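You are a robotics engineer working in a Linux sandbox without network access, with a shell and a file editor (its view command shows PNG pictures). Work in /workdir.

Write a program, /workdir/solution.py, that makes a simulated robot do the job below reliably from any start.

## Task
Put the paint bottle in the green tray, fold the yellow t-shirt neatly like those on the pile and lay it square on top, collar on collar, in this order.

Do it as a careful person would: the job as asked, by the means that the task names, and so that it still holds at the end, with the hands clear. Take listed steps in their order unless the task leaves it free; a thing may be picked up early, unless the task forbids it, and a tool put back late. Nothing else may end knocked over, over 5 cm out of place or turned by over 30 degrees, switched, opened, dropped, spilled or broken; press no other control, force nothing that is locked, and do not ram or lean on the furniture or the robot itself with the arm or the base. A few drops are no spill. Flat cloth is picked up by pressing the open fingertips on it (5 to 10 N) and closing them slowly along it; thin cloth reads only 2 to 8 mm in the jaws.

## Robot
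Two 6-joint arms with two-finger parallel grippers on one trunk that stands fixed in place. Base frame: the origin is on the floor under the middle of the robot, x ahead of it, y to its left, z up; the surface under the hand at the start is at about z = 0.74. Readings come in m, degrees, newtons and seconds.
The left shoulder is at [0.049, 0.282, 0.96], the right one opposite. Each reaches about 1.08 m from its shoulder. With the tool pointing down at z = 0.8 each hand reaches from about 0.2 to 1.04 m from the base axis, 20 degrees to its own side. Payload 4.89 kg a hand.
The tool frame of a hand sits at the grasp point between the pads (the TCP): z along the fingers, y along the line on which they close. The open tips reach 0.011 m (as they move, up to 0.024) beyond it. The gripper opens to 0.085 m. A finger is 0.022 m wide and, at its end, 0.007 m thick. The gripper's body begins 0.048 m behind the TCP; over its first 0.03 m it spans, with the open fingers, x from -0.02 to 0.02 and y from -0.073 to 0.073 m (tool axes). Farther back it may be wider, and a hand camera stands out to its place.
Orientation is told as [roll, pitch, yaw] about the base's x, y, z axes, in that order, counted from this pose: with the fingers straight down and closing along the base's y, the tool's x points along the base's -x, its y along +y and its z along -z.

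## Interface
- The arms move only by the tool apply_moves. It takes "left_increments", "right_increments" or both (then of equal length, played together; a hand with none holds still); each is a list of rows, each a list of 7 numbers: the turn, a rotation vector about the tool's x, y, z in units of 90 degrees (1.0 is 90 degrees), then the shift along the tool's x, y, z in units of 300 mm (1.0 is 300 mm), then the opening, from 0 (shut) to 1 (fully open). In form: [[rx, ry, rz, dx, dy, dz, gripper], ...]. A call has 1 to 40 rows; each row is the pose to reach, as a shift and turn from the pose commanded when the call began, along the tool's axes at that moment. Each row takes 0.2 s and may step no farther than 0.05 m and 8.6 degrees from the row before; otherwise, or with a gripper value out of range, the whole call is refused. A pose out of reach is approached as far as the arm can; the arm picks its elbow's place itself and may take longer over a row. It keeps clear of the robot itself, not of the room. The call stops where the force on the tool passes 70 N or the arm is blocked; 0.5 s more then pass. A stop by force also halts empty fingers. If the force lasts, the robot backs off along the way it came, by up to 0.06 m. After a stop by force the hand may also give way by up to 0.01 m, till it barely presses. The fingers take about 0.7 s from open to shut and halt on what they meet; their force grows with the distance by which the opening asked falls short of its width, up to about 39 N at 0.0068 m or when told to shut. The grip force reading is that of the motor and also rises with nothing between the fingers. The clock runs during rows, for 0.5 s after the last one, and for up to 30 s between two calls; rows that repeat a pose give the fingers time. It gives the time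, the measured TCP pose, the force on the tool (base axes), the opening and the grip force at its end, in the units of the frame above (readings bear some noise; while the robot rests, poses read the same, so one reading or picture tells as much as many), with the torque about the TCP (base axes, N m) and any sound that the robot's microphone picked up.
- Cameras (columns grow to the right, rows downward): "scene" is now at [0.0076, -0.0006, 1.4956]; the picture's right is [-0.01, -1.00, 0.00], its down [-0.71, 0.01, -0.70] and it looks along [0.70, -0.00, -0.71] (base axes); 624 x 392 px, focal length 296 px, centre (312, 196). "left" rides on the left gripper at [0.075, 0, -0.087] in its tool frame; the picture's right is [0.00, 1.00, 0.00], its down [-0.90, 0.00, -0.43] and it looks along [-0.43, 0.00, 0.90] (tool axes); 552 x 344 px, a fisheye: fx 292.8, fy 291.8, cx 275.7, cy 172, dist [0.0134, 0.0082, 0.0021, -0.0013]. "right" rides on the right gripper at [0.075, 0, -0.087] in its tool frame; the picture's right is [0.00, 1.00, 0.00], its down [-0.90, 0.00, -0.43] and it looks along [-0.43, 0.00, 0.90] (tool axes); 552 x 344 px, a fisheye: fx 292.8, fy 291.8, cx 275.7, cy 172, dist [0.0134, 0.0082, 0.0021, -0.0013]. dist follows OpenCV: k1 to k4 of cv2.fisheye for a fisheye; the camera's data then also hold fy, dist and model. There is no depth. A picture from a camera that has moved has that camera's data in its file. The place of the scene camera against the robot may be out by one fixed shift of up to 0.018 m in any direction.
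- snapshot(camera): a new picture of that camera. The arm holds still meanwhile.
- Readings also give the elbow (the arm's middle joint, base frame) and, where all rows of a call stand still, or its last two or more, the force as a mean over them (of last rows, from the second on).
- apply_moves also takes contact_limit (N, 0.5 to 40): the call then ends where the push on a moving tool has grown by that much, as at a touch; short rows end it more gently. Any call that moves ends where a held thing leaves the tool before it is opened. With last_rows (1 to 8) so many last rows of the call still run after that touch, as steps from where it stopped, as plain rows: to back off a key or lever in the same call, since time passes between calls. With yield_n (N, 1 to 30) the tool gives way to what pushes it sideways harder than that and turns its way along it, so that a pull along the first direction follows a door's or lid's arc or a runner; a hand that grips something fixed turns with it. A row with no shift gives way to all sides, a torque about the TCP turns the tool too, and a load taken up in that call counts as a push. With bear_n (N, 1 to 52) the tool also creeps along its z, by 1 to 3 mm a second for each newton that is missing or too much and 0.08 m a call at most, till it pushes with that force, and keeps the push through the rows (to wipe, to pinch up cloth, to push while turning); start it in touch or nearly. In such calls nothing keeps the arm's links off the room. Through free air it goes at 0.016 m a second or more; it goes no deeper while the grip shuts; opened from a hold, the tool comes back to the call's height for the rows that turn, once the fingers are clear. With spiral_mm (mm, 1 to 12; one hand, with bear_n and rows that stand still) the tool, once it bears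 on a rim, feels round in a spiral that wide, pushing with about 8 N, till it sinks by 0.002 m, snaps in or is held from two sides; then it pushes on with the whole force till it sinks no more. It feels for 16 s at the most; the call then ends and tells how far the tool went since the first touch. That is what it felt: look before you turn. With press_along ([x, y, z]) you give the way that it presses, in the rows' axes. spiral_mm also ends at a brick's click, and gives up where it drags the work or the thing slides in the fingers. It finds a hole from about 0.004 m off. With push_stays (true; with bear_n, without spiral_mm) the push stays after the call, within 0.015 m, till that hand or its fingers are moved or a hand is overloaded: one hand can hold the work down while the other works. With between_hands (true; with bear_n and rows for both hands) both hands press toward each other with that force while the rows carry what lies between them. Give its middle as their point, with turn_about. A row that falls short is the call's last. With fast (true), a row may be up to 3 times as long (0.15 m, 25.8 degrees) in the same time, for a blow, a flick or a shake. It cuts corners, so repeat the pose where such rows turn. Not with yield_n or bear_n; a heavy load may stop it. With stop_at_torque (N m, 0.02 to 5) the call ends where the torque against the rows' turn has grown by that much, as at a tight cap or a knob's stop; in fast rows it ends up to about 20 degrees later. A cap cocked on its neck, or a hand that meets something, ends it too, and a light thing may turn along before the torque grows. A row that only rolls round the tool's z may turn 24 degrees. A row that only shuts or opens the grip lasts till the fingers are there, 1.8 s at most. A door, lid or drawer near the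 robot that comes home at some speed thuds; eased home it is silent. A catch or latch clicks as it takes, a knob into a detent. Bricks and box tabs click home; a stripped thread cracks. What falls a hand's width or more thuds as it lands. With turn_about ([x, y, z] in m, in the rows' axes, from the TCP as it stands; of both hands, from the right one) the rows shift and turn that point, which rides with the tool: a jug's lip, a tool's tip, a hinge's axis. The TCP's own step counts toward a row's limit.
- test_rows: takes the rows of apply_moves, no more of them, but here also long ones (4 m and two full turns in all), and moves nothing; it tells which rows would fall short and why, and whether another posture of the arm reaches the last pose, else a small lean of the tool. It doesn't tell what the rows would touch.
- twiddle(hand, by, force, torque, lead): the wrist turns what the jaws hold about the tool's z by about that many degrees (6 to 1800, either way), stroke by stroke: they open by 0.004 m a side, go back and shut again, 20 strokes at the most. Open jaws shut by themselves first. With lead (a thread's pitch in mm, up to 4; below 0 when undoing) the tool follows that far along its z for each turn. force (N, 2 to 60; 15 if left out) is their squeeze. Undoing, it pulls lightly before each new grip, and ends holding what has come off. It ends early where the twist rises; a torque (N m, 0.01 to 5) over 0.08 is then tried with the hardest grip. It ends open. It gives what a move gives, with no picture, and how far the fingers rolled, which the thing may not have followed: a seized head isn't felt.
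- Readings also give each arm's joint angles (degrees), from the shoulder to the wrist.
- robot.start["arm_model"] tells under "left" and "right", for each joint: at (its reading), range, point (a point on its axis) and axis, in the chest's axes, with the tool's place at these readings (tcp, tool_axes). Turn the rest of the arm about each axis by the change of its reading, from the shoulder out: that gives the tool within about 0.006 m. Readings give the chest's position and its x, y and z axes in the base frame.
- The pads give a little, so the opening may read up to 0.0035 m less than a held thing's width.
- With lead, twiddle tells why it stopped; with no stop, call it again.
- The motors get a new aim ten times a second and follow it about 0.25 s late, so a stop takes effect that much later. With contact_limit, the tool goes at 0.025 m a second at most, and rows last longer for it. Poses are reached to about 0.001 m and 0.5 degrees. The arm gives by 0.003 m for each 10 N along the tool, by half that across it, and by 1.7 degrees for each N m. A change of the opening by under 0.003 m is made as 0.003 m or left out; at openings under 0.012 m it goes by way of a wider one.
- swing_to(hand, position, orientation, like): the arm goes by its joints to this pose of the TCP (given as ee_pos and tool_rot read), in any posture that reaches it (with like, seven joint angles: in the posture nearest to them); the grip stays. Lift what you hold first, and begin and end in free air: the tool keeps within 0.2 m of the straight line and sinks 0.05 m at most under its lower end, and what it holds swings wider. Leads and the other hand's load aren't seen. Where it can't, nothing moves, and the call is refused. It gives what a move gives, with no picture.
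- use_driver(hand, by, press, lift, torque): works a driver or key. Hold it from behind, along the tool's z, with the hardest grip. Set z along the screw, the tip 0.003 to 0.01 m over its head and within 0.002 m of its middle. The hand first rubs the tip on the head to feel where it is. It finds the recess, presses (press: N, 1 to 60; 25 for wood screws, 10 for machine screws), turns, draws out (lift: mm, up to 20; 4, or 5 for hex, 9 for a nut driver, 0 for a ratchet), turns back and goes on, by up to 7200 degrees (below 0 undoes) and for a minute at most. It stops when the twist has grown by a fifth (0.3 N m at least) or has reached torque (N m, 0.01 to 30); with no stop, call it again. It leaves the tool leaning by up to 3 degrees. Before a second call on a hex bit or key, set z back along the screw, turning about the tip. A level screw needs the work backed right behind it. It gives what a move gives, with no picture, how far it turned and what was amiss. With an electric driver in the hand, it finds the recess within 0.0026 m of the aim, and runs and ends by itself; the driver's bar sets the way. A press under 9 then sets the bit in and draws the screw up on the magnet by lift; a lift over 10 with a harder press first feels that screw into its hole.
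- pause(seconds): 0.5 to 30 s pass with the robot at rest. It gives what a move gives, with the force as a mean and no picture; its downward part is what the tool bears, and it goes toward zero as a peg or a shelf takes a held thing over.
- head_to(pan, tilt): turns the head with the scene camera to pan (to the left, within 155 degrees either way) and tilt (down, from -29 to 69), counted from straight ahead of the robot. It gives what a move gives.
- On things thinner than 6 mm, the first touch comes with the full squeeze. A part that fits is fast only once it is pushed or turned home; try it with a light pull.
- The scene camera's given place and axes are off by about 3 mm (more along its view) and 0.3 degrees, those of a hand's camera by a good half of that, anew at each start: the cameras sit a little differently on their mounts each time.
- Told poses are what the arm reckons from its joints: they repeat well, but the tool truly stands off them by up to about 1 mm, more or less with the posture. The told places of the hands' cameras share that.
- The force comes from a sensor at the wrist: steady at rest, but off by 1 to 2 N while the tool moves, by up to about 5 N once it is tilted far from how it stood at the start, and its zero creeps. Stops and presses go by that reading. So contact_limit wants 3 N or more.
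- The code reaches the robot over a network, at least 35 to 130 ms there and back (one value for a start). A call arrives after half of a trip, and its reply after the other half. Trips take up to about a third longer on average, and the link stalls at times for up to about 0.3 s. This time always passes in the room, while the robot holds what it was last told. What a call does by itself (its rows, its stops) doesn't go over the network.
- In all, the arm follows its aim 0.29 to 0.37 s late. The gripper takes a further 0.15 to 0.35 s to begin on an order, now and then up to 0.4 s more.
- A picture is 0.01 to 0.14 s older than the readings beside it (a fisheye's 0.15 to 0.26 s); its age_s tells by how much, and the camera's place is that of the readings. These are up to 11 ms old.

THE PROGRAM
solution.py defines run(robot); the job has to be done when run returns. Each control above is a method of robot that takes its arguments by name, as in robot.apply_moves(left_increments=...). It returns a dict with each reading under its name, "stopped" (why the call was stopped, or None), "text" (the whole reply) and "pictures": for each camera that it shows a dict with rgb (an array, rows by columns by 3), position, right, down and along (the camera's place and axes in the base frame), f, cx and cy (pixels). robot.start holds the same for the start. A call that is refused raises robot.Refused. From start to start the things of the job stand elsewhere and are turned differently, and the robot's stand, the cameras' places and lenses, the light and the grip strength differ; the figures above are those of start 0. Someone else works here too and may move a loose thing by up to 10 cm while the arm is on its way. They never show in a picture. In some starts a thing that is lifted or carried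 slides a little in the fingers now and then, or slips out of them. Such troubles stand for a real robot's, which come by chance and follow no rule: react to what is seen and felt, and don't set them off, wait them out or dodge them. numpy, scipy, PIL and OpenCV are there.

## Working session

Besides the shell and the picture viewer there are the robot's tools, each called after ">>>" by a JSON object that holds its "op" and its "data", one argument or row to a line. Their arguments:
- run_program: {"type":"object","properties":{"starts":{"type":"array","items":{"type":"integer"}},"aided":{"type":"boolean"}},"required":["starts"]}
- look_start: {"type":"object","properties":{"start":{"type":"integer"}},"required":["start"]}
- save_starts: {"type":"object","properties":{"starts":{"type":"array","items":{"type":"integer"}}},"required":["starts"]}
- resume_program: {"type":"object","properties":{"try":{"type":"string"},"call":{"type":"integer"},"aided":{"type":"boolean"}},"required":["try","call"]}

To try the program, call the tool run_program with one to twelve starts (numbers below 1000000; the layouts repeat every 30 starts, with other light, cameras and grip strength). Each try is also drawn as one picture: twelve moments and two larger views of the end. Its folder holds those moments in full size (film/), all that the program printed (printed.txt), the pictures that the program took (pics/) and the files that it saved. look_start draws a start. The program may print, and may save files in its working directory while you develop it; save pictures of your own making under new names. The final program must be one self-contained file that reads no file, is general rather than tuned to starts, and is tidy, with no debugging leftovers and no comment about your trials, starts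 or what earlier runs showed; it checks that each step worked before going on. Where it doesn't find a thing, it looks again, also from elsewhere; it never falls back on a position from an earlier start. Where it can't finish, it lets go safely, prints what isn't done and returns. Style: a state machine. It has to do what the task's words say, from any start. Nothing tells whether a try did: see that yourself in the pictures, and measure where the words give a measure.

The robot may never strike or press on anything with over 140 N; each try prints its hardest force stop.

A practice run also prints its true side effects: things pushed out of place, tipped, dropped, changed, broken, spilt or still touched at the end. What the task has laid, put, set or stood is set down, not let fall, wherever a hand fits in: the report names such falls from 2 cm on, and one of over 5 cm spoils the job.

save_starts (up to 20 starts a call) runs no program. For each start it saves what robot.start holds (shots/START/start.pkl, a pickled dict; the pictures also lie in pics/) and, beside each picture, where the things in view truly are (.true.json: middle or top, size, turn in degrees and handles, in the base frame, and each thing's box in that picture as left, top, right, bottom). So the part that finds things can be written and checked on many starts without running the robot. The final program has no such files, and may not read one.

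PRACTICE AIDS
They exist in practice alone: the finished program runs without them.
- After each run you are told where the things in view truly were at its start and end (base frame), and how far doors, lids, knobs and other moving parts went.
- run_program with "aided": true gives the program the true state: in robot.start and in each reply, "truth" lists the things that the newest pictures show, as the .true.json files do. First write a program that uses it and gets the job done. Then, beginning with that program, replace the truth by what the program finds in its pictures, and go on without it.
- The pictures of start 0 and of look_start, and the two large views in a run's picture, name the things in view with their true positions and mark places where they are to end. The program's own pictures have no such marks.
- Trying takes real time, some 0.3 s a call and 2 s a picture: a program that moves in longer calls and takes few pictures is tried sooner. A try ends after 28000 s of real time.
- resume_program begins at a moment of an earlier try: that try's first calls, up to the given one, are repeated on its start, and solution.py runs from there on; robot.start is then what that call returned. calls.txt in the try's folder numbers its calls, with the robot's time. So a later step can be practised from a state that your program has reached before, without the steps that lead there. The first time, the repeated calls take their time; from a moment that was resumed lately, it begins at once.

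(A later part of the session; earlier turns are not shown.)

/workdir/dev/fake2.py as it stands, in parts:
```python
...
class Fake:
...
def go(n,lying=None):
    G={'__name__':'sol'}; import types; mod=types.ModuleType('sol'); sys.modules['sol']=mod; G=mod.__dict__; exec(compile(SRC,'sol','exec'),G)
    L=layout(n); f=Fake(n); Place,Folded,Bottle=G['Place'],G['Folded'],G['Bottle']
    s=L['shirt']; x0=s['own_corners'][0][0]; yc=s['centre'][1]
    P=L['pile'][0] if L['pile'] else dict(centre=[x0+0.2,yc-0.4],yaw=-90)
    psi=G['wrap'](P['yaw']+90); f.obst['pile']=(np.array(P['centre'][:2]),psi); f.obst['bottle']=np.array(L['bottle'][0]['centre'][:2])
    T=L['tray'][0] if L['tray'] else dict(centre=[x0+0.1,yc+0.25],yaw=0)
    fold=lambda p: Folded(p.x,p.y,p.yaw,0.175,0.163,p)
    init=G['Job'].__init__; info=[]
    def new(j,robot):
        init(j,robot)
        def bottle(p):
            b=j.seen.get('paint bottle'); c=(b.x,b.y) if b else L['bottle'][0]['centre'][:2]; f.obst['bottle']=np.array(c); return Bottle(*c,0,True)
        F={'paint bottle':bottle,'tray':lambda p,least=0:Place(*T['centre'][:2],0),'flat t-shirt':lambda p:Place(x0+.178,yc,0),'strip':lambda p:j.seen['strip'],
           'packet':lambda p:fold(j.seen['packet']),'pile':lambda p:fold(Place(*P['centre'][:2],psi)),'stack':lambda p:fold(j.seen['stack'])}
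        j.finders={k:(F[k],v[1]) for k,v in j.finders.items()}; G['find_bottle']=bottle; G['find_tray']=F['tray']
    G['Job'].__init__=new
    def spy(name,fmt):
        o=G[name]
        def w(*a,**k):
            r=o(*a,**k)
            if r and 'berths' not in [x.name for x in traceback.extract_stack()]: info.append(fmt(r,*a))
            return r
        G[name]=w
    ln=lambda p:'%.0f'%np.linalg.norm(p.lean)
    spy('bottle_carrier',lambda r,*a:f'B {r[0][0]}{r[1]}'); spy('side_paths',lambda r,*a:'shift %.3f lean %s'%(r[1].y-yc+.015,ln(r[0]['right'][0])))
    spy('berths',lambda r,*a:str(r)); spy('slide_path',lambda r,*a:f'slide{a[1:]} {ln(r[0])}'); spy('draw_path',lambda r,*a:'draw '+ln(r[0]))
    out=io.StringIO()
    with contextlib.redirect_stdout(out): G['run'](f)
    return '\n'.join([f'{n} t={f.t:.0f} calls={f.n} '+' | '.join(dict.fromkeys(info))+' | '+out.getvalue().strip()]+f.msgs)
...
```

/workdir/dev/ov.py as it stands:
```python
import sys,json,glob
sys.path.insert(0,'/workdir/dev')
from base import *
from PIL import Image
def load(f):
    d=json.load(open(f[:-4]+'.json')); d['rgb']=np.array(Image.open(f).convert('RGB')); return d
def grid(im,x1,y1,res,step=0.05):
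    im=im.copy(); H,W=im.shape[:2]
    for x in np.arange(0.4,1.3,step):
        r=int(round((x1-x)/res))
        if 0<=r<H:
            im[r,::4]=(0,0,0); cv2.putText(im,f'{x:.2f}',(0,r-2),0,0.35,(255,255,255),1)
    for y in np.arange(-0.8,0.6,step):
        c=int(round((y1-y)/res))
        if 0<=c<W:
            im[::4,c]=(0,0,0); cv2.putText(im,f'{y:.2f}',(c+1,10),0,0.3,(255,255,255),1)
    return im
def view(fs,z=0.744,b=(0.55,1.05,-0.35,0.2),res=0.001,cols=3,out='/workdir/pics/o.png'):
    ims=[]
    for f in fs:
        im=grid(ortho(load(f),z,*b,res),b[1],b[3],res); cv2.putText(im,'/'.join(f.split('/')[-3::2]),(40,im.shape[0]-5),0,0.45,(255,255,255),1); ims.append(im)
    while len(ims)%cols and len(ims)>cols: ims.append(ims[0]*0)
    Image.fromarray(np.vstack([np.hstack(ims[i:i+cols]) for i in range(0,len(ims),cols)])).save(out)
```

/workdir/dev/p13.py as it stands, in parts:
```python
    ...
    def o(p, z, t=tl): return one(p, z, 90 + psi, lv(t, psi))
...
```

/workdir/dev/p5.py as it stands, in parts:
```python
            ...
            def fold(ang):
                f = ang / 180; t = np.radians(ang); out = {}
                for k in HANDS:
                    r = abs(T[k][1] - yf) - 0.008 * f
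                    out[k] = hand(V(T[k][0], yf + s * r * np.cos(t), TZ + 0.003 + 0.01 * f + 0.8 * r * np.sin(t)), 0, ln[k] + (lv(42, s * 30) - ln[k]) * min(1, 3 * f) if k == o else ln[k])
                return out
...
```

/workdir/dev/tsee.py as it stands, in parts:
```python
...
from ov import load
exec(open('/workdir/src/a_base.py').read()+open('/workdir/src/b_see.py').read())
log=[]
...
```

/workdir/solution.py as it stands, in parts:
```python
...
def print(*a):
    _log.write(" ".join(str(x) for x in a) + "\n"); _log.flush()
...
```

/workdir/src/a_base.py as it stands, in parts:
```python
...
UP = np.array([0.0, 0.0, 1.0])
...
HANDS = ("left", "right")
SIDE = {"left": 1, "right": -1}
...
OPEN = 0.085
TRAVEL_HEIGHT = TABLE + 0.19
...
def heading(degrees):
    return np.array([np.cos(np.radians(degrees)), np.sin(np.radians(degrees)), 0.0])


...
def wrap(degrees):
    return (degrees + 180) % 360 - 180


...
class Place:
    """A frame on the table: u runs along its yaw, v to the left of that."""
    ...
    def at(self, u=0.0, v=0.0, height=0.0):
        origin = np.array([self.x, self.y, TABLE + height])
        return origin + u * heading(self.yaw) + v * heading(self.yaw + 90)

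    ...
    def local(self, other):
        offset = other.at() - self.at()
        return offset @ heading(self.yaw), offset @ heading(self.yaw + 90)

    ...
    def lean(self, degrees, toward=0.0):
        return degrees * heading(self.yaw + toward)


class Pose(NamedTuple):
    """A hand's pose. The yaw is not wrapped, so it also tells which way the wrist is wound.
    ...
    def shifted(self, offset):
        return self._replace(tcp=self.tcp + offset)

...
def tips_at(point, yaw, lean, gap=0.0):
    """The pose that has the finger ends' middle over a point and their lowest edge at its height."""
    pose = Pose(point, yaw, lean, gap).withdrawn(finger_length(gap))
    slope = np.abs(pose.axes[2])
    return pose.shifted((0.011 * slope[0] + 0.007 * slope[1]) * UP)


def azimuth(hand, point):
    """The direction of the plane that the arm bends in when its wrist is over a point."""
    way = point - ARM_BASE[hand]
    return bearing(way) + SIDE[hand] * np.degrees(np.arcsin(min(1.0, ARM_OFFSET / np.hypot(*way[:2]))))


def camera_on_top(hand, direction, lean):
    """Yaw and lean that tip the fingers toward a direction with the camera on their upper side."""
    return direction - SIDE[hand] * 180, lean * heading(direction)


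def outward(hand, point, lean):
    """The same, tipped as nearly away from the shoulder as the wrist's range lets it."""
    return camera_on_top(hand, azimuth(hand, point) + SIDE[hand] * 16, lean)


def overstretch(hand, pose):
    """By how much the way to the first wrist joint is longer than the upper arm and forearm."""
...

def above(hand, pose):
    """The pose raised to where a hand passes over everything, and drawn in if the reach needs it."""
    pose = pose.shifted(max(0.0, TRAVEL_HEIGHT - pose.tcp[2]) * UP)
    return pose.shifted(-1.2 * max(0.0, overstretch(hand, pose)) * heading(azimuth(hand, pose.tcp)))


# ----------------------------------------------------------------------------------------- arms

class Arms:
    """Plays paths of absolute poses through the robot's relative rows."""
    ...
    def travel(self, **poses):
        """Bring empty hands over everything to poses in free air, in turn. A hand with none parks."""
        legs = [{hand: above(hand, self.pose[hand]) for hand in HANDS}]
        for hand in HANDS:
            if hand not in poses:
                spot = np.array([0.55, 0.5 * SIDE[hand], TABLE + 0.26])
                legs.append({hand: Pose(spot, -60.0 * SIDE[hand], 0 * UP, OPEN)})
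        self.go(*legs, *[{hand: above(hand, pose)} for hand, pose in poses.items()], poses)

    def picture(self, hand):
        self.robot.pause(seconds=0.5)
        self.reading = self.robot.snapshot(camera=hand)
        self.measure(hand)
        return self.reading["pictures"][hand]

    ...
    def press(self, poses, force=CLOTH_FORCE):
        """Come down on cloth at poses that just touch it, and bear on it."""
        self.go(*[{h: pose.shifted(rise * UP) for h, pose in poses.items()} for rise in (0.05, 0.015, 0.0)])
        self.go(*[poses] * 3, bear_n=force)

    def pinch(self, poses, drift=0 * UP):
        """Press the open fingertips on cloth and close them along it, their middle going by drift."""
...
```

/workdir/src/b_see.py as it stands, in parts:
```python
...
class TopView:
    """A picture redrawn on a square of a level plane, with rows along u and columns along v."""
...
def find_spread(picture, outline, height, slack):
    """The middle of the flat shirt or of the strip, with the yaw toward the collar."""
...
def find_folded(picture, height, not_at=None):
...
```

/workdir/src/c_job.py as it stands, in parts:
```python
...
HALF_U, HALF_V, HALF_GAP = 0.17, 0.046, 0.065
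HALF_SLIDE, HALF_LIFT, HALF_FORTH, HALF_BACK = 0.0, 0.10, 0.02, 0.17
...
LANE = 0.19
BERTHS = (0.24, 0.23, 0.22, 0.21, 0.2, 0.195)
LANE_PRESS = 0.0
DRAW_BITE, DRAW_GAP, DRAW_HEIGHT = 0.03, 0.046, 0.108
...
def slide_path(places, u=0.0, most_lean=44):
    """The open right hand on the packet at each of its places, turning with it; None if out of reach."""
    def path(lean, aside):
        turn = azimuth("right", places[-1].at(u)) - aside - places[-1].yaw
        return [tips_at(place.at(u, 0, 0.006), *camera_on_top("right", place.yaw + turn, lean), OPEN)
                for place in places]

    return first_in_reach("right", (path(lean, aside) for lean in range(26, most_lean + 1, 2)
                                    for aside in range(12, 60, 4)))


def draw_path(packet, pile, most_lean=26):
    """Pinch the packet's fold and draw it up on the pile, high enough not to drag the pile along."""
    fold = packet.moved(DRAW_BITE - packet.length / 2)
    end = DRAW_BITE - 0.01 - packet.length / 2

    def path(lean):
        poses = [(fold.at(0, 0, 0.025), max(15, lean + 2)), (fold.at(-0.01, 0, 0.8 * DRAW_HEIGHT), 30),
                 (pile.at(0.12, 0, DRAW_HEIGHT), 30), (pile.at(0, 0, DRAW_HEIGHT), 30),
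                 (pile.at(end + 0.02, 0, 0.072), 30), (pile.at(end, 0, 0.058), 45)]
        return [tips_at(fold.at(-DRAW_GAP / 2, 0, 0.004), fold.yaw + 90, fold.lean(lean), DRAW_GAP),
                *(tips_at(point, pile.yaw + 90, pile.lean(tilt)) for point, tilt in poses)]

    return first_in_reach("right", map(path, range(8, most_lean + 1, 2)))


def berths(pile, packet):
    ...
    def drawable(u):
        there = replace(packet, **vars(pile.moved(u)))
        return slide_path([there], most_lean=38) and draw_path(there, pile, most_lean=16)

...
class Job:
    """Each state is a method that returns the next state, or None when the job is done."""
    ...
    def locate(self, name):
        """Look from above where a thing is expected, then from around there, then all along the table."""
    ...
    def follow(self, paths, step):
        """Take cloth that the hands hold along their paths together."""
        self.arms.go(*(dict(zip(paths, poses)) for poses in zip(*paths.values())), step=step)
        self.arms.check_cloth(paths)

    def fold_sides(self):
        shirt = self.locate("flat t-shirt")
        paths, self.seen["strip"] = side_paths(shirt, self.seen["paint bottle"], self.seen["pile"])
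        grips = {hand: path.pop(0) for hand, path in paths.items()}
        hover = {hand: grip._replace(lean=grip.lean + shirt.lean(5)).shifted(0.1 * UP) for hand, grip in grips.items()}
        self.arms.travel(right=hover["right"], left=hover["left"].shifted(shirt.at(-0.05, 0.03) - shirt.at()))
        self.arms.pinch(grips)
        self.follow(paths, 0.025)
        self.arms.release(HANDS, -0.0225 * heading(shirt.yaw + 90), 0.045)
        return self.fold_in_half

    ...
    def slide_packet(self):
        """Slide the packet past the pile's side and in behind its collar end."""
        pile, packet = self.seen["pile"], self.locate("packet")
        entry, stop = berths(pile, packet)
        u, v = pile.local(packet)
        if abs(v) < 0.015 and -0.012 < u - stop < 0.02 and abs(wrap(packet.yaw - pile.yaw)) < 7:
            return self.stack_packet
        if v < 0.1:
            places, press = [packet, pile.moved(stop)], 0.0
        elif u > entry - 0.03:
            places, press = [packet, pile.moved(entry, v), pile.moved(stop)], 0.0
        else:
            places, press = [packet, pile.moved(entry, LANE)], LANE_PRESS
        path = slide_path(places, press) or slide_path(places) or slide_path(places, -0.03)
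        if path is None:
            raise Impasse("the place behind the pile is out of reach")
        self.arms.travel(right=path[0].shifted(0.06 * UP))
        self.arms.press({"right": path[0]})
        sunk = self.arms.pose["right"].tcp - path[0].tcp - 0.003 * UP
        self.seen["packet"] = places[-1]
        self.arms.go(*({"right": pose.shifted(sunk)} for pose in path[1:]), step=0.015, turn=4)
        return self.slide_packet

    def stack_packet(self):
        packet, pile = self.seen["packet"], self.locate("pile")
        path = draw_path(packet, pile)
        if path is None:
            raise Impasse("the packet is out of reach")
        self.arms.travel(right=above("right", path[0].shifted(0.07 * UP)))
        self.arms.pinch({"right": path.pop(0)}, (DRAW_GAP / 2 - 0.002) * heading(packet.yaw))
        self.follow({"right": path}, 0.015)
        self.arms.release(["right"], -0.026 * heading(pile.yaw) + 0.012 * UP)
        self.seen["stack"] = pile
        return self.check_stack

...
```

```bash
cd /workdir && python3 - <<'EOF'
s=open('src/a_base.py').read()
i=s.index('def above(hand, pose):'); j=s.index('# ----------------------------------------------------------------------------------------- arms')
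s=s[:i]+'''def raised(hand, pose, rise):
    """The pose higher up, and drawn in if the reach needs it."""
    pose = pose.shifted(rise * UP)
    return pose.shifted(-1.2 * max(0.0, overstretch(hand, pose)) * heading(azimuth(hand, pose.tcp)))


def above(hand, pose):
    return raised(hand, pose, max(0.0, TRAVEL_HEIGHT - pose.tcp[2]))


'''+s[j:]
s=s.replace("{h: pose.shifted(rise * UP) for h, pose in poses.items()} for rise in (0.05, 0.015, 0.0)","{h: raised(h, pose, rise) for h, pose in poses.items()} for rise in (0.05, 0.015, 0.0)")
open('src/a_base.py','w').write(s)
s=open('src/c_job.py').read()
s=s.replace('self.arms.travel(right=path[0].shifted(0.06 * UP))','self.arms.travel(right=raised("right", path[0], 0.06))')
s=s.replace('self.arms.travel(right=above("right", path[0].shifted(0.07 * UP)))','self.arms.travel(right=raised("right", path[0], 0.07))')
s=s.replace('''hover = {hand: grip._replace(lean=grip.lean + shirt.lean(5)).shifted(0.1 * UP) for hand, grip in grips.items()}
        self.arms.travel(right=hover["right"], left=hover["left"].shifted(shirt.at(-0.05, 0.03) - shirt.at()))''','''self.arms.travel(right=raised("right", grips["right"], 0.1),
                         left=raised("left", grips["left"].shifted(shirt.at(-0.04, 0.03) - shirt.at()), 0.1))''')
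open('src/c_job.py','w').write(s)
EOF
time python3 dev/fake2.py $(seq 0 29)
```

```text
0 t=196 calls=52 B r25 | shift -0.000 lean 8 | (0.24, 0.24) | slide(0.0,) 26 | draw 8 | Done.
1 t=198 calls=52 B r25 | shift -0.000 lean 8 | (0.24, 0.24) | slide(0.0,) 26 | draw 8 | Done.
2 t=197 calls=52 B r25 | shift -0.000 lean 10 | (0.24, 0.24) | slide(0.0,) 26 | draw 8 | Done.
3 t=198 calls=52 B r25 | shift -0.004 lean 16 | (0.24, 0.24) | slide(0.0,) 30 | slide(0.0,) 36 | draw 8 | Done.
4 t=198 calls=52 B r25 | shift -0.000 lean 10 | (0.24, 0.24) | slide(0.0,) 26 | draw 8 | Done.
5 t=197 calls=52 B r25 | shift -0.040 lean 24 | (0.195, 0.21) | slide(-0.03,) 34 | slide(-0.03,) 38 | draw 20 | Done.
6 t=199 calls=52 B r25 | shift -0.023 lean 16 | (0.24, 0.24) | slide(0.0,) 36 | slide(0.0,) 42 | draw 8 | Done.
7 t=196 calls=52 B r25 | shift -0.000 lean 8 | (0.24, 0.24) | slide(0.0,) 26 | draw 8 | Done.
8 t=195 calls=52 B r25 | shift -0.050 lean 20 | (0.24, 0.24) | slide(0.0,) 26 | draw 8 | Done.
9 t=198 calls=52 B r25 | shift -0.050 lean 20 | (0.24, 0.24) | slide(0.0,) 38 | slide(-0.03,) 30 | draw 8 | Done.
10 t=201 calls=52 B r25 | shift -0.000 lean 8 | (0.195, 0.24) | slide(-0.03,) 32 | slide(-0.03,) 36 | draw 10 | Done.
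  48 stack_packet>pinch {'ik_right': 0.209}
11 t=197 calls=52 B r25 | shift -0.000 lean 8 | (0.24, 0.24) | slide(0.0,) 26 | draw 8 | Done.
12 t=201 calls=52 B r25 | shift -0.008 lean 8 | (0.24, 0.24) | slide(0.0,) 28 | slide(0.0,) 30 | draw 8 | Done.
13 t=195 calls=52 B r25 | shift -0.008 lean 16 | (0.21, 0.21) | slide(0.0,) 28 | slide(0.0,) 36 | draw 10 | Done.
  48 stack_packet>pinch {'ik_right': 1.235, 'j7_right': 175.0}
  49 stack_packet>follow {'ik_right': 1.908, 'j7_right': 175.0}
  50 stack_packet>release {'ik_right': 0.337}
  51 check_stack>locate>look_down>travel {'ik_right': 1.259, 'j7_right': 175.0}
  52 travel {'ik_right': 1.259, 'j7_right': 175.0}
14 t=197 calls=52 B r25 | shift -0.000 lean 10 | (0.24, 0.24) | slide(0.0,) 26 | slide(0.0,) 28 | draw 8 | Done.
15 t=201 calls=52 B r25 | shift -0.000 lean 8 | (0.24, 0.24) | slide(0.0,) 26 | draw 8 | Done.
16 t=198 calls=52 B l25 | shift -0.050 lean 20 | (0.22, 0.23) | slide(0.0,) 36 | slide(0.0,) 44 | draw 10 | Done.
  48 stack_packet>pinch {'ik_right': 0.036}
17 t=199 calls=52 B r25 | shift -0.000 lean 8 | (0.24, 0.24) | slide(0.0,) 26 | draw 8 | Done.
18 t=199 calls=52 B r35 | shift -0.040 lean 24 | (0.2, 0.24) | slide(0.0,) 38 | slide(-0.03,) 30 | draw 8 | Done.
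19 t=196 calls=52 B r25 | shift -0.021 lean 14 | (0.24, 0.24) | slide(0.0,) 26 | draw 8 | Done.
20 t=200 calls=52 B r25 | shift -0.000 lean 10 | (0.22, 0.24) | slide(0.0,) 38 | slide(-0.03,) 30 | draw 8 | Done.
21 t=197 calls=52 B r25 | shift -0.000 lean 8 | (0.24, 0.24) | slide(0.0,) 26 | draw 8 | Done.
22 t=197 calls=52 B r25 | shift -0.000 lean 8 | (0.24, 0.24) | slide(0.0,) 26 | draw 8 | Done.
23 t=214 calls=54 B r25 | shift -0.000 lean 10 | (0.195, 0.24) | slide(0.0,) 42 | slide(-0.03,) 32 | draw 10 | Done.
  48 stack_packet>pinch {'ik_right': 1.489, 'j7_right': 175.0}
  49 stack_packet>follow {'ik_right': 1.842, 'j7_right': 175.0}
  50 stack_packet>follow {'ik_right': 0.91}
  51 stack_packet>release {'ik_right': 0.384}
  52 check_stack>locate>look_down>travel {'ik_right': 0.507}
  53 travel {'ik_right': 0.517, 'j7_right': 175.0}
  54 travel {'ik_right': 0.496, 'j7_right': 175.0}
24 t=199 calls=52 B r25 | shift -0.000 lean 8 | (0.24, 0.24) | slide(0.0,) 26 | draw 8 | Done.
25 t=196 calls=52 B r25 | shift -0.000 lean 8 | (0.24, 0.24) | slide(0.0,) 26 | slide(0.0,) 30 | draw 8 | Done.
26 t=199 calls=52 B r25 | shift -0.010 lean 8 | (0.24, 0.24) | slide(0.0,) 26 | draw 8 | Done.
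27 t=175 calls=51 B r25 | shift -0.012 lean 8 | (0.195, 0.21) | slide(0.0,) 42 | slide(-0.03,) 32 | draw 16 | Done.
28 t=196 calls=52 B r25 | shift -0.000 lean 8 | (0.24, 0.24) | slide(0.0,) 26 | draw 8 | Done.
29 t=204 calls=52 B r25 | shift -0.000 lean 8 | (0.22, 0.24) | slide(0.0,) 44 | slide(0.0,) 42 | draw 8 | Done.
real	0m36.389s
user	1m11.201s
sys	0m0.217s
```

```bash
cd /workdir && python3 - <<'EOF'
s=open('src/a_base.py').read()
s=s.replace("return direction - SIDE[hand] * 180, lean * heading(direction)","return direction + SIDE[hand] * 180, lean * heading(direction)")
s=s.replace("azimuth(hand, point) + SIDE[hand] * 16, lean)","azimuth(hand, point) - SIDE[hand] * 15, lean)")
s=s.replace("The same, tipped as nearly away from the shoulder as the wrist's range lets it.","The same, tipped away from the shoulder.")
s=s.replace("Pose(spot, -60.0 * SIDE[hand], 0 * UP, OPEN)","Pose(spot, 60.0 * SIDE[hand], 0 * UP, OPEN)")
open('src/a_base.py','w').write(s)
s=open('src/c_job.py').read()
s=s.replace('turn = azimuth("right", places[-1].at(u)) - aside - places[-1].yaw','turn = azimuth("right", places[0].at(u)) + aside - places[0].yaw')
s=s.replace("for aside in range(12, 60, 4)","for aside in range(12, 70, 4)")
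s=s.replace("BERTHS = (0.24, 0.23, 0.22, 0.21, 0.2, 0.195)","BERTHS = (0.23, 0.22, 0.21, 0.2, 0.195)").replace("most_lean=38","most_lean=28")
s=s.replace('''        return [tips_at(fold.at(-DRAW_GAP / 2, 0, 0.004), fold.yaw + 90, fold.lean(lean), DRAW_GAP),
                *(tips_at(point, pile.yaw + 90, pile.lean(tilt)) for point, tilt in poses)]''','''        return [tips_at(fold.at(-DRAW_GAP / 2, 0, 0.004), fold.yaw - 90, fold.lean(lean), DRAW_GAP),
                tips_at(fold.at(0, 0, 0.006), fold.yaw - 90, fold.lean(lean)),
                *(tips_at(point, pile.yaw - 90, pile.lean(tilt)) for point, tilt in poses)]''')
s=s.replace('''        self.arms.pinch({"right": path.pop(0)}, (DRAW_GAP / 2 - 0.002) * heading(packet.yaw))
        self.follow({"right": path}, 0.015)''','''        self.arms.pinch({"right": path[0]}, (DRAW_GAP / 2 - 0.002) * heading(packet.yaw))
        self.follow({"right": path[2:]}, 0.015)''')
open('src/c_job.py','w').write(s)
t=open('dev/fake2.py').read()
t=t.replace("    out=io.StringIO()\n","""    tape=Place(x0+.564,-.546,0); o=G['slide_path']
    def sp(places,*a,**k):
        r=o(places,*a,**k)
        if r and len(places)>1:
            for A,B in zip(places,places[1:]):
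                d=min(np.hypot(*np.maximum(0,np.abs(Place(A.x+t*(B.x-A.x),A.y+t*(B.y-A.y),A.yaw+t*(B.yaw-A.yaw)).local(tape))-[.08,.08]))-.05 for t in np.linspace(0,1,20))
                if d<0.015: info.append('TAPE %.3f'%d)
        return r
    G['slide_path']=sp
    out=io.StringIO()
""")
open('dev/fake2.py','w').write(t)
EOF
time python3 dev/fake2.py $(seq 0 29)
```

```text
0 t=208 calls=53 B r25 | shift -0.000 lean 8 | (0.23, 0.23) | slide(0.0,) 26 | draw 8 | Done.
1 t=206 calls=53 B r25 | shift -0.000 lean 8 | (0.23, 0.23) | slide(0.0,) 26 | draw 8 | Done.
2 t=207 calls=53 B r25 | shift -0.000 lean 10 | (0.23, 0.23) | slide(0.0,) 26 | draw 8 | Done.
3 t=205 calls=52 B r25 | shift -0.004 lean 16 | (0.23, 0.23) | slide(0.0,) 26 | draw 8 | Done.
4 t=208 calls=53 B r25 | shift -0.000 lean 10 | (0.23, 0.23) | slide(0.0,) 26 | draw 8 | Done.
5 t=207 calls=53 B r25 | shift -0.040 lean 24 | (0.195, 0.21) | slide(-0.03,) 32 | slide(-0.03,) 34 | draw 22 | Done.
6 t=203 calls=52 B r25 | shift -0.023 lean 16 | (0.23, 0.23) | slide(0.0,) 30 | slide(0.0,) 28 | draw 8 | Done.
7 t=202 calls=51 B r25 | shift -0.000 lean 8 | (0.23, 0.23) | slide(0.0,) 26 | draw 8 | Done.
8 t=205 calls=52 B r25 | shift -0.050 lean 20 | (0.23, 0.23) | slide(0.0,) 26 | draw 8 | Done.
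9 t=203 calls=52 B r25 | shift -0.050 lean 20 | (0.22, 0.23) | slide(0.0,) 28 | draw 8 | Done.
10 t=208 calls=53 B r25 | shift -0.000 lean 8 | (0.195, 0.23) | slide(0.0,) 38 | TAPE 0.001 | draw 12 | Done.
11 t=204 calls=51 B r25 | shift -0.000 lean 8 | (0.23, 0.23) | slide(0.0,) 26 | draw 8 | Done.
12 t=204 calls=53 B r25 | shift -0.008 lean 8 | (0.23, 0.23) | slide(0.0,) 26 | draw 8 | Done.
13 t=203 calls=52 B r25 | shift -0.008 lean 16 | (0.21, 0.21) | slide(0.0,) 30 | slide(0.0,) 34 | draw 16 | Done.
14 t=207 calls=53 B r25 | shift -0.000 lean 10 | (0.23, 0.23) | slide(0.0,) 26 | draw 8 | Done.
15 t=205 calls=53 B r25 | shift -0.000 lean 8 | (0.23, 0.23) | slide(0.0,) 26 | draw 8 | Done.
16 t=204 calls=52 B l25 | shift -0.050 lean 20 | (0.2, 0.21) | slide(0.0,) 28 | slide(0.0,) 26 | draw 10 | Done.
17 t=205 calls=52 B r25 | shift -0.000 lean 8 | (0.23, 0.23) | slide(0.0,) 26 | draw 8 | Done.
18 t=206 calls=53 B r35 | shift -0.040 lean 24 | (0.195, 0.23) | slide(0.0,) 32 | draw 8 | Done.
19 t=202 calls=51 B r25 | shift -0.021 lean 14 | (0.23, 0.23) | slide(0.0,) 26 | draw 8 | Done.
20 t=208 calls=53 B r25 | shift -0.000 lean 10 | (0.2, 0.23) | slide(0.0,) 28 | draw 8 | Done.
21 t=208 calls=53 B r25 | shift -0.000 lean 8 | (0.23, 0.23) | slide(0.0,) 26 | draw 8 | Done.
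22 t=206 calls=52 B r25 | shift -0.000 lean 8 | (0.23, 0.23) | slide(0.0,) 26 | draw 8 | Done.
23 t=206 calls=53 B r25 | shift -0.000 lean 10 | (0.195, 0.22) | slide(0.0,) 36 | draw 10 | Done.
24 t=208 calls=53 B r25 | shift -0.000 lean 8 | (0.23, 0.23) | slide(0.0,) 26 | TAPE 0.004 | draw 8 | Done.
25 t=203 calls=51 B r25 | shift -0.000 lean 8 | (0.23, 0.23) | slide(0.0,) 26 | draw 8 | Done.
26 t=204 calls=52 B r25 | shift -0.010 lean 8 | (0.23, 0.23) | slide(0.0,) 26 | draw 8 | Done.
27 t=187 calls=53 B r25 | shift -0.012 lean 8 | (0.195, 0.21) | slide(0.0,) 38 | TAPE -0.001 | draw 18 | Done.
28 t=207 calls=53 B r25 | shift -0.000 lean 8 | (0.23, 0.23) | slide(0.0,) 26 | draw 8 | Done.
29 t=207 calls=53 B r25 | shift -0.000 lean 8 | (0.2, 0.23) | slide(0.0,) 26 | draw 8 | Done.
real	0m36.509s
user	1m11.500s
sys	0m0.189s
```

```bash
cd /workdir && cat > dev/wrap.py <<'EOF'


# ---- dev wrapper
import os, time, traceback
_log = open("log.txt", "w"); _T0 = time.time(); START = int(os.getcwd().split("start")[-1].split("_")[0])
def log(*a): _log.write(" ".join(str(x) for x in a) + "\n"); _log.flush()
def _where(): return ">".join(f.name for f in traceback.extract_stack()[:-2] if f.name not in ("run", "go", "move", "_run", "<module>", "_move", "_locate", "main") and "solution" in f.filename)
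_om = Arms.move
def _move(s, *a, **k):
    r = _om(s, *a, **k); d = s.reading; w = _where()
    if r or not w.endswith("travel"):
        log("  mv %.1f" % d["t"], w, r, "|", " | ".join(f"{h[0]} {d[h+'_ee_pos']} {d[h+'_tool_rot']} F{d[h+'_force']} g{d[h+'_finger_gap']}" for h in HANDS if any(h in l for l in a)), "SOUND" if "thud" in d["text"] else "")
    return r
Arms.move = _move
def _fmt(p): return "None" if p is None else " ".join(f"{k}={_fmt(v) if isinstance(v, Place) else round(float(v), 4)}" for k, v in vars(p).items())
_TN = {"paint bottle": "paint bottle", "tray": "green tray", "pile": "folded yellow t-shirt"}
def _truth(r, name):
    tr = r.get("truth") or []; tr = tr if isinstance(tr, list) else tr["things"]
    return [{k: t[k] for k in ("centre", "yaw", "tilt", "own_corners", "neck", "top_z", "size") if k in t} for t in tr if t["name"] == _TN.get(name, "yellow t-shirt")]
_ol = Job.locate; _N = [0]
def _save(tag, r):
    import pickle; _N[0] += 1
    p = next(iter(r["pictures"].values())); pickle.dump(p, open("v%02d_%s.pkl" % (_N[0], tag.replace(" ", "")), "wb"))
def _locate(s, name):
    try: r = _ol(s, name)
    finally: _save(name, s.arms.reading)
    log("SEE %.1f (%.0f s)" % (s.arms.reading["t"], time.time() - _T0), _N[0], name, _fmt(r), "TRUE", _truth(s.arms.reading, name), _truth(s.arms.reading, "pile") if name == "stack" else "")
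    return r
Job.locate = _locate
def side_look(job, tag):
    pile = job.seen["pile"]; yaw = pile.yaw
    job.arms.travel(right=Pose(pile.at(-0.12, 0, 0.2), yaw, pile.lean(20), OPEN))
    job.arms.go({"right": Pose(pile.at(-0.17, 0, 0.07), yaw, pile.lean(75), OPEN)})
    job.arms.picture("right"); _save(tag, job.arms.reading); log("SIDE", tag, _truth(job.arms.reading, "s"))
    job.arms.go({"right": Pose(pile.at(-0.14, 0, 0.2), yaw, pile.lean(20), OPEN)})
_run = run
def run(robot):
    try: variant(START)
    except NameError: pass
    try: _run(robot)
    except Exception: log(traceback.format_exc()); raise
    log("END real", time.time() - _T0)
EOF
cat > dev/v20.py <<'EOF'
def variant(n):
    g = globals(); k = n // 30 % 4
    g.update([dict(), dict(HALF_SLIDE=0.04, LANE_PRESS=0.03), dict(HALF_V=0.044, HALF_GAP=0.07, HALF_LIFT=0.14, HALF_FORTH=0.07, HALF_BACK=0.195, LANE_PRESS=0.03), dict(HALF_V=0.048, HALF_GAP=0.06, HALF_LIFT=0.095, HALF_SLIDE=0.04)][k])
    log("variant", k)
_cs = Job.check_stack
def check_stack(s):
    s.locate("stack"); side_look(s, "sideA"); pile = s.seen["pile"]
    for gap, u in ((0.03, -0.06), (OPEN, -0.06)):
        p = tips_at(pile.at(u, 0, 0.078), pile.yaw, pile.lean(8), gap)
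        s.arms.travel(right=raised("right", p, 0.04)); s.arms.press({"right": p}, 12)
    side_look(s, "sideB")
    return _cs(s)
Job.check_stack = check_stack
EOF
cat > dev/mk.sh <<'EOF'
#!/bin/sh
cd /workdir; cat src/a_base.py src/b_see.py src/c_job.py ${1:+dev/wrap.py dev/$1.py} > solution.py; python3 -m py_compile solution.py && rm -rf __pycache__ && wc -l solution.py
EOF
chmod +x dev/mk.sh; dev/mk.sh v20
python3 -c "
for lay,k in zip((27,13,16,10,29,21,19,5,24,18,8,12),(0,1,2,3)*3):
    n=2400+lay+30*k; print(n,end=', ')"
```

```text
918 solution.py
2427, 2443, 2476, 2500, 2429, 2451, 2479, 2495, 2424, 2448, 2468, 2502, 
```

```bash
cd /workdir && cat > dev/tsee2.py <<'EOF'
import sys,glob,types,time,re
sys.path.insert(0,'/workdir/dev')
from ov import load
mod=types.ModuleType('sol'); sys.modules['sol']=mod; G=mod.__dict__
exec(''.join(open(f'/workdir/src/{f}.py').read() for f in ('a_base','b_see','c_job')),G); globals().update({k:v for k,v in G.items() if not k.startswith('__')})
sc=[]; _m=TopView.match
def m(s,*a,**k): r=_m(s,*a,**k); sc.append(round(r[0],2)); return r
TopView.match=m
def fm(p):
    s=str(sc[-1]); sc.clear()
    return 'None '+s if p is None else '%.3f %.3f %.1f'%(p.x,p.y,p.yaw)+(' L%.3f W%.3f m(%.3f,%.3f,%.0f)'%(p.length,p.width,*p.local(p.mark),p.mark.yaw) if hasattr(p,'length') else '')+' s'+s
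if __name__=='__main__':
  for r in sorted(glob.glob('/workdir/runs/019_*')):
    fs=sorted(glob.glob(r+'/pics/*right.png')); t=time.time(); pile=Place(.808,-.48,0)
    print(r[-4:],fm(find_spread(load(fs[1]),STRIP,.01,.011)),'|',fm(find_folded(load(fs[2]),PACKET_LEVEL,pile)),'|',fm(find_folded(load(fs[3]),PACKET_LEVEL,pile)),'|',fm(find_folded(load(fs[4]),STACK_LEVEL)),'%.1f'%(time.time()-t))
EOF
python3 dev/tsee2.py
```

```text
1444 0.818 -0.086 0.3 s0.82 | 0.752 -0.087 -1.4 L0.187 W0.174 m(-0.018,0.004,3) s0.86 | 1.047 -0.482 -1.1 L0.168 W0.177 m(-0.017,0.002,-6) s0.75 | 0.801 -0.487 -7.0 L0.183 W0.184 m(-0.022,0.001,-7) s0.84 1.3
1474 0.821 -0.087 0.2 s0.81 | 0.756 -0.087 0.7 L0.192 W0.186 m(-0.025,-0.001,-1) s0.75 | 1.052 -0.487 -3.8 L0.196 W0.186 m(-0.027,-0.001,-2) s0.73 | 0.811 -0.480 -4.6 L0.191 W0.184 m(-0.028,-0.002,-3) s0.77 1.3
1504 0.822 -0.088 1.3 s0.8 | 0.730 -0.088 0.3 L0.179 W0.163 m(-0.019,0.005,2) s0.8 | 1.081 -0.506 14.9 L0.174 W0.167 m(-0.013,0.003,15) s0.94 | 0.810 -0.481 -5.3 L0.183 W0.175 m(-0.027,0.003,-5) s0.87 1.3
1534 0.820 -0.090 1.0 s0.85 | 0.722 -0.087 0.9 L0.184 W0.169 m(-0.021,0.002,2) s0.78 | 1.055 -0.498 1.4 L0.173 W0.167 m(-0.006,0.003,-5) s0.84 | 0.803 -0.475 -0.9 L0.186 W0.161 m(-0.028,0.000,1) s0.86 1.3
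1564 0.821 -0.096 0.5 s0.83 | 0.734 -0.095 2.2 L0.182 W0.183 m(-0.020,0.003,2) s0.79 | 1.043 -0.485 -0.7 L0.168 W0.180 m(-0.016,0.003,-3) s0.72 | 0.807 -0.484 -7.0 L0.187 W0.195 m(-0.026,-0.002,-14) s0.77 1.3
1594 0.817 -0.091 0.8 s0.83 | 0.729 -0.092 -1.2 L0.187 W0.179 m(-0.019,0.008,0) s0.71 | 1.043 -0.483 -2.9 L0.188 W0.177 m(-0.015,0.007,-1) s0.87 | 0.812 -0.480 -6.5 L0.197 W0.188 m(-0.022,0.001,-8) s0.71 1.2
1624 0.819 -0.091 1.0 s0.81 | 0.761 -0.093 -0.3 L0.178 W0.196 m(-0.024,0.003,-0) s0.84 | 1.045 -0.479 0.5 L0.171 W0.194 m(-0.026,0.001,-6) s0.66 | 0.803 -0.479 -3.5 L0.180 W0.196 m(-0.031,0.002,-6) s0.81 1.3
1654 0.822 -0.091 0.6 s0.84 | 0.755 -0.094 -2.6 L0.190 W0.196 m(-0.025,0.005,-0) s0.73 | 1.050 -0.482 0.2 L0.176 W0.197 m(-0.028,0.002,-10) s0.63 | 0.806 -0.489 -12.4 L0.192 W0.197 m(-0.027,0.002,-9) s0.74 1.2
1684 0.825 -0.090 0.1 s0.81 | 0.730 -0.090 0.0 L0.180 W0.183 m(-0.026,0.004,1) s0.75 | 1.042 -0.483 -0.4 L0.167 W0.181 m(-0.021,0.004,-5) s0.71 | 0.803 -0.483 -5.6 L0.183 W0.188 m(-0.033,0.001,-6) s0.82 1.2
1714 0.821 -0.084 0.6 s0.82 | 0.746 -0.086 -0.9 L0.190 W0.161 m(-0.023,0.003,-1) s0.87 | 1.047 -0.482 -1.2 L0.186 W0.160 m(-0.022,0.004,-2) s0.89 | 0.806 -0.478 -0.8 L0.184 W0.172 m(-0.030,0.002,-3) s0.88 1.2
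1744 0.817 -0.093 1.0 s0.81 | 0.732 -0.090 1.5 L0.180 W0.165 m(-0.019,0.003,1) s0.86 | 1.041 -0.482 -3.1 L0.177 W0.163 m(-0.015,0.001,-3) s0.94 | 0.807 -0.482 -9.1 L0.190 W0.177 m(-0.024,-0.003,-12) s0.83 1.2
1774 0.815 -0.092 0.7 s0.82 | 0.727 -0.089 1.1 L0.179 W0.174 m(-0.018,0.002,3) s0.84 | 1.041 -0.481 0.3 L0.162 W0.178 m(-0.014,0.002,-3) s0.74 | 0.806 -0.481 -3.9 L0.185 W0.182 m(-0.026,0.001,-5) s0.84 1.2
```

```bash
cd /workdir && sed -i 's|    end = DRAW_BITE - 0.01 - packet.length / 2|    end = DRAW_BITE - 0.01 - pile.length / 2|' src/c_job.py && dev/mk.sh v20
```

```text
918 solution.py
```

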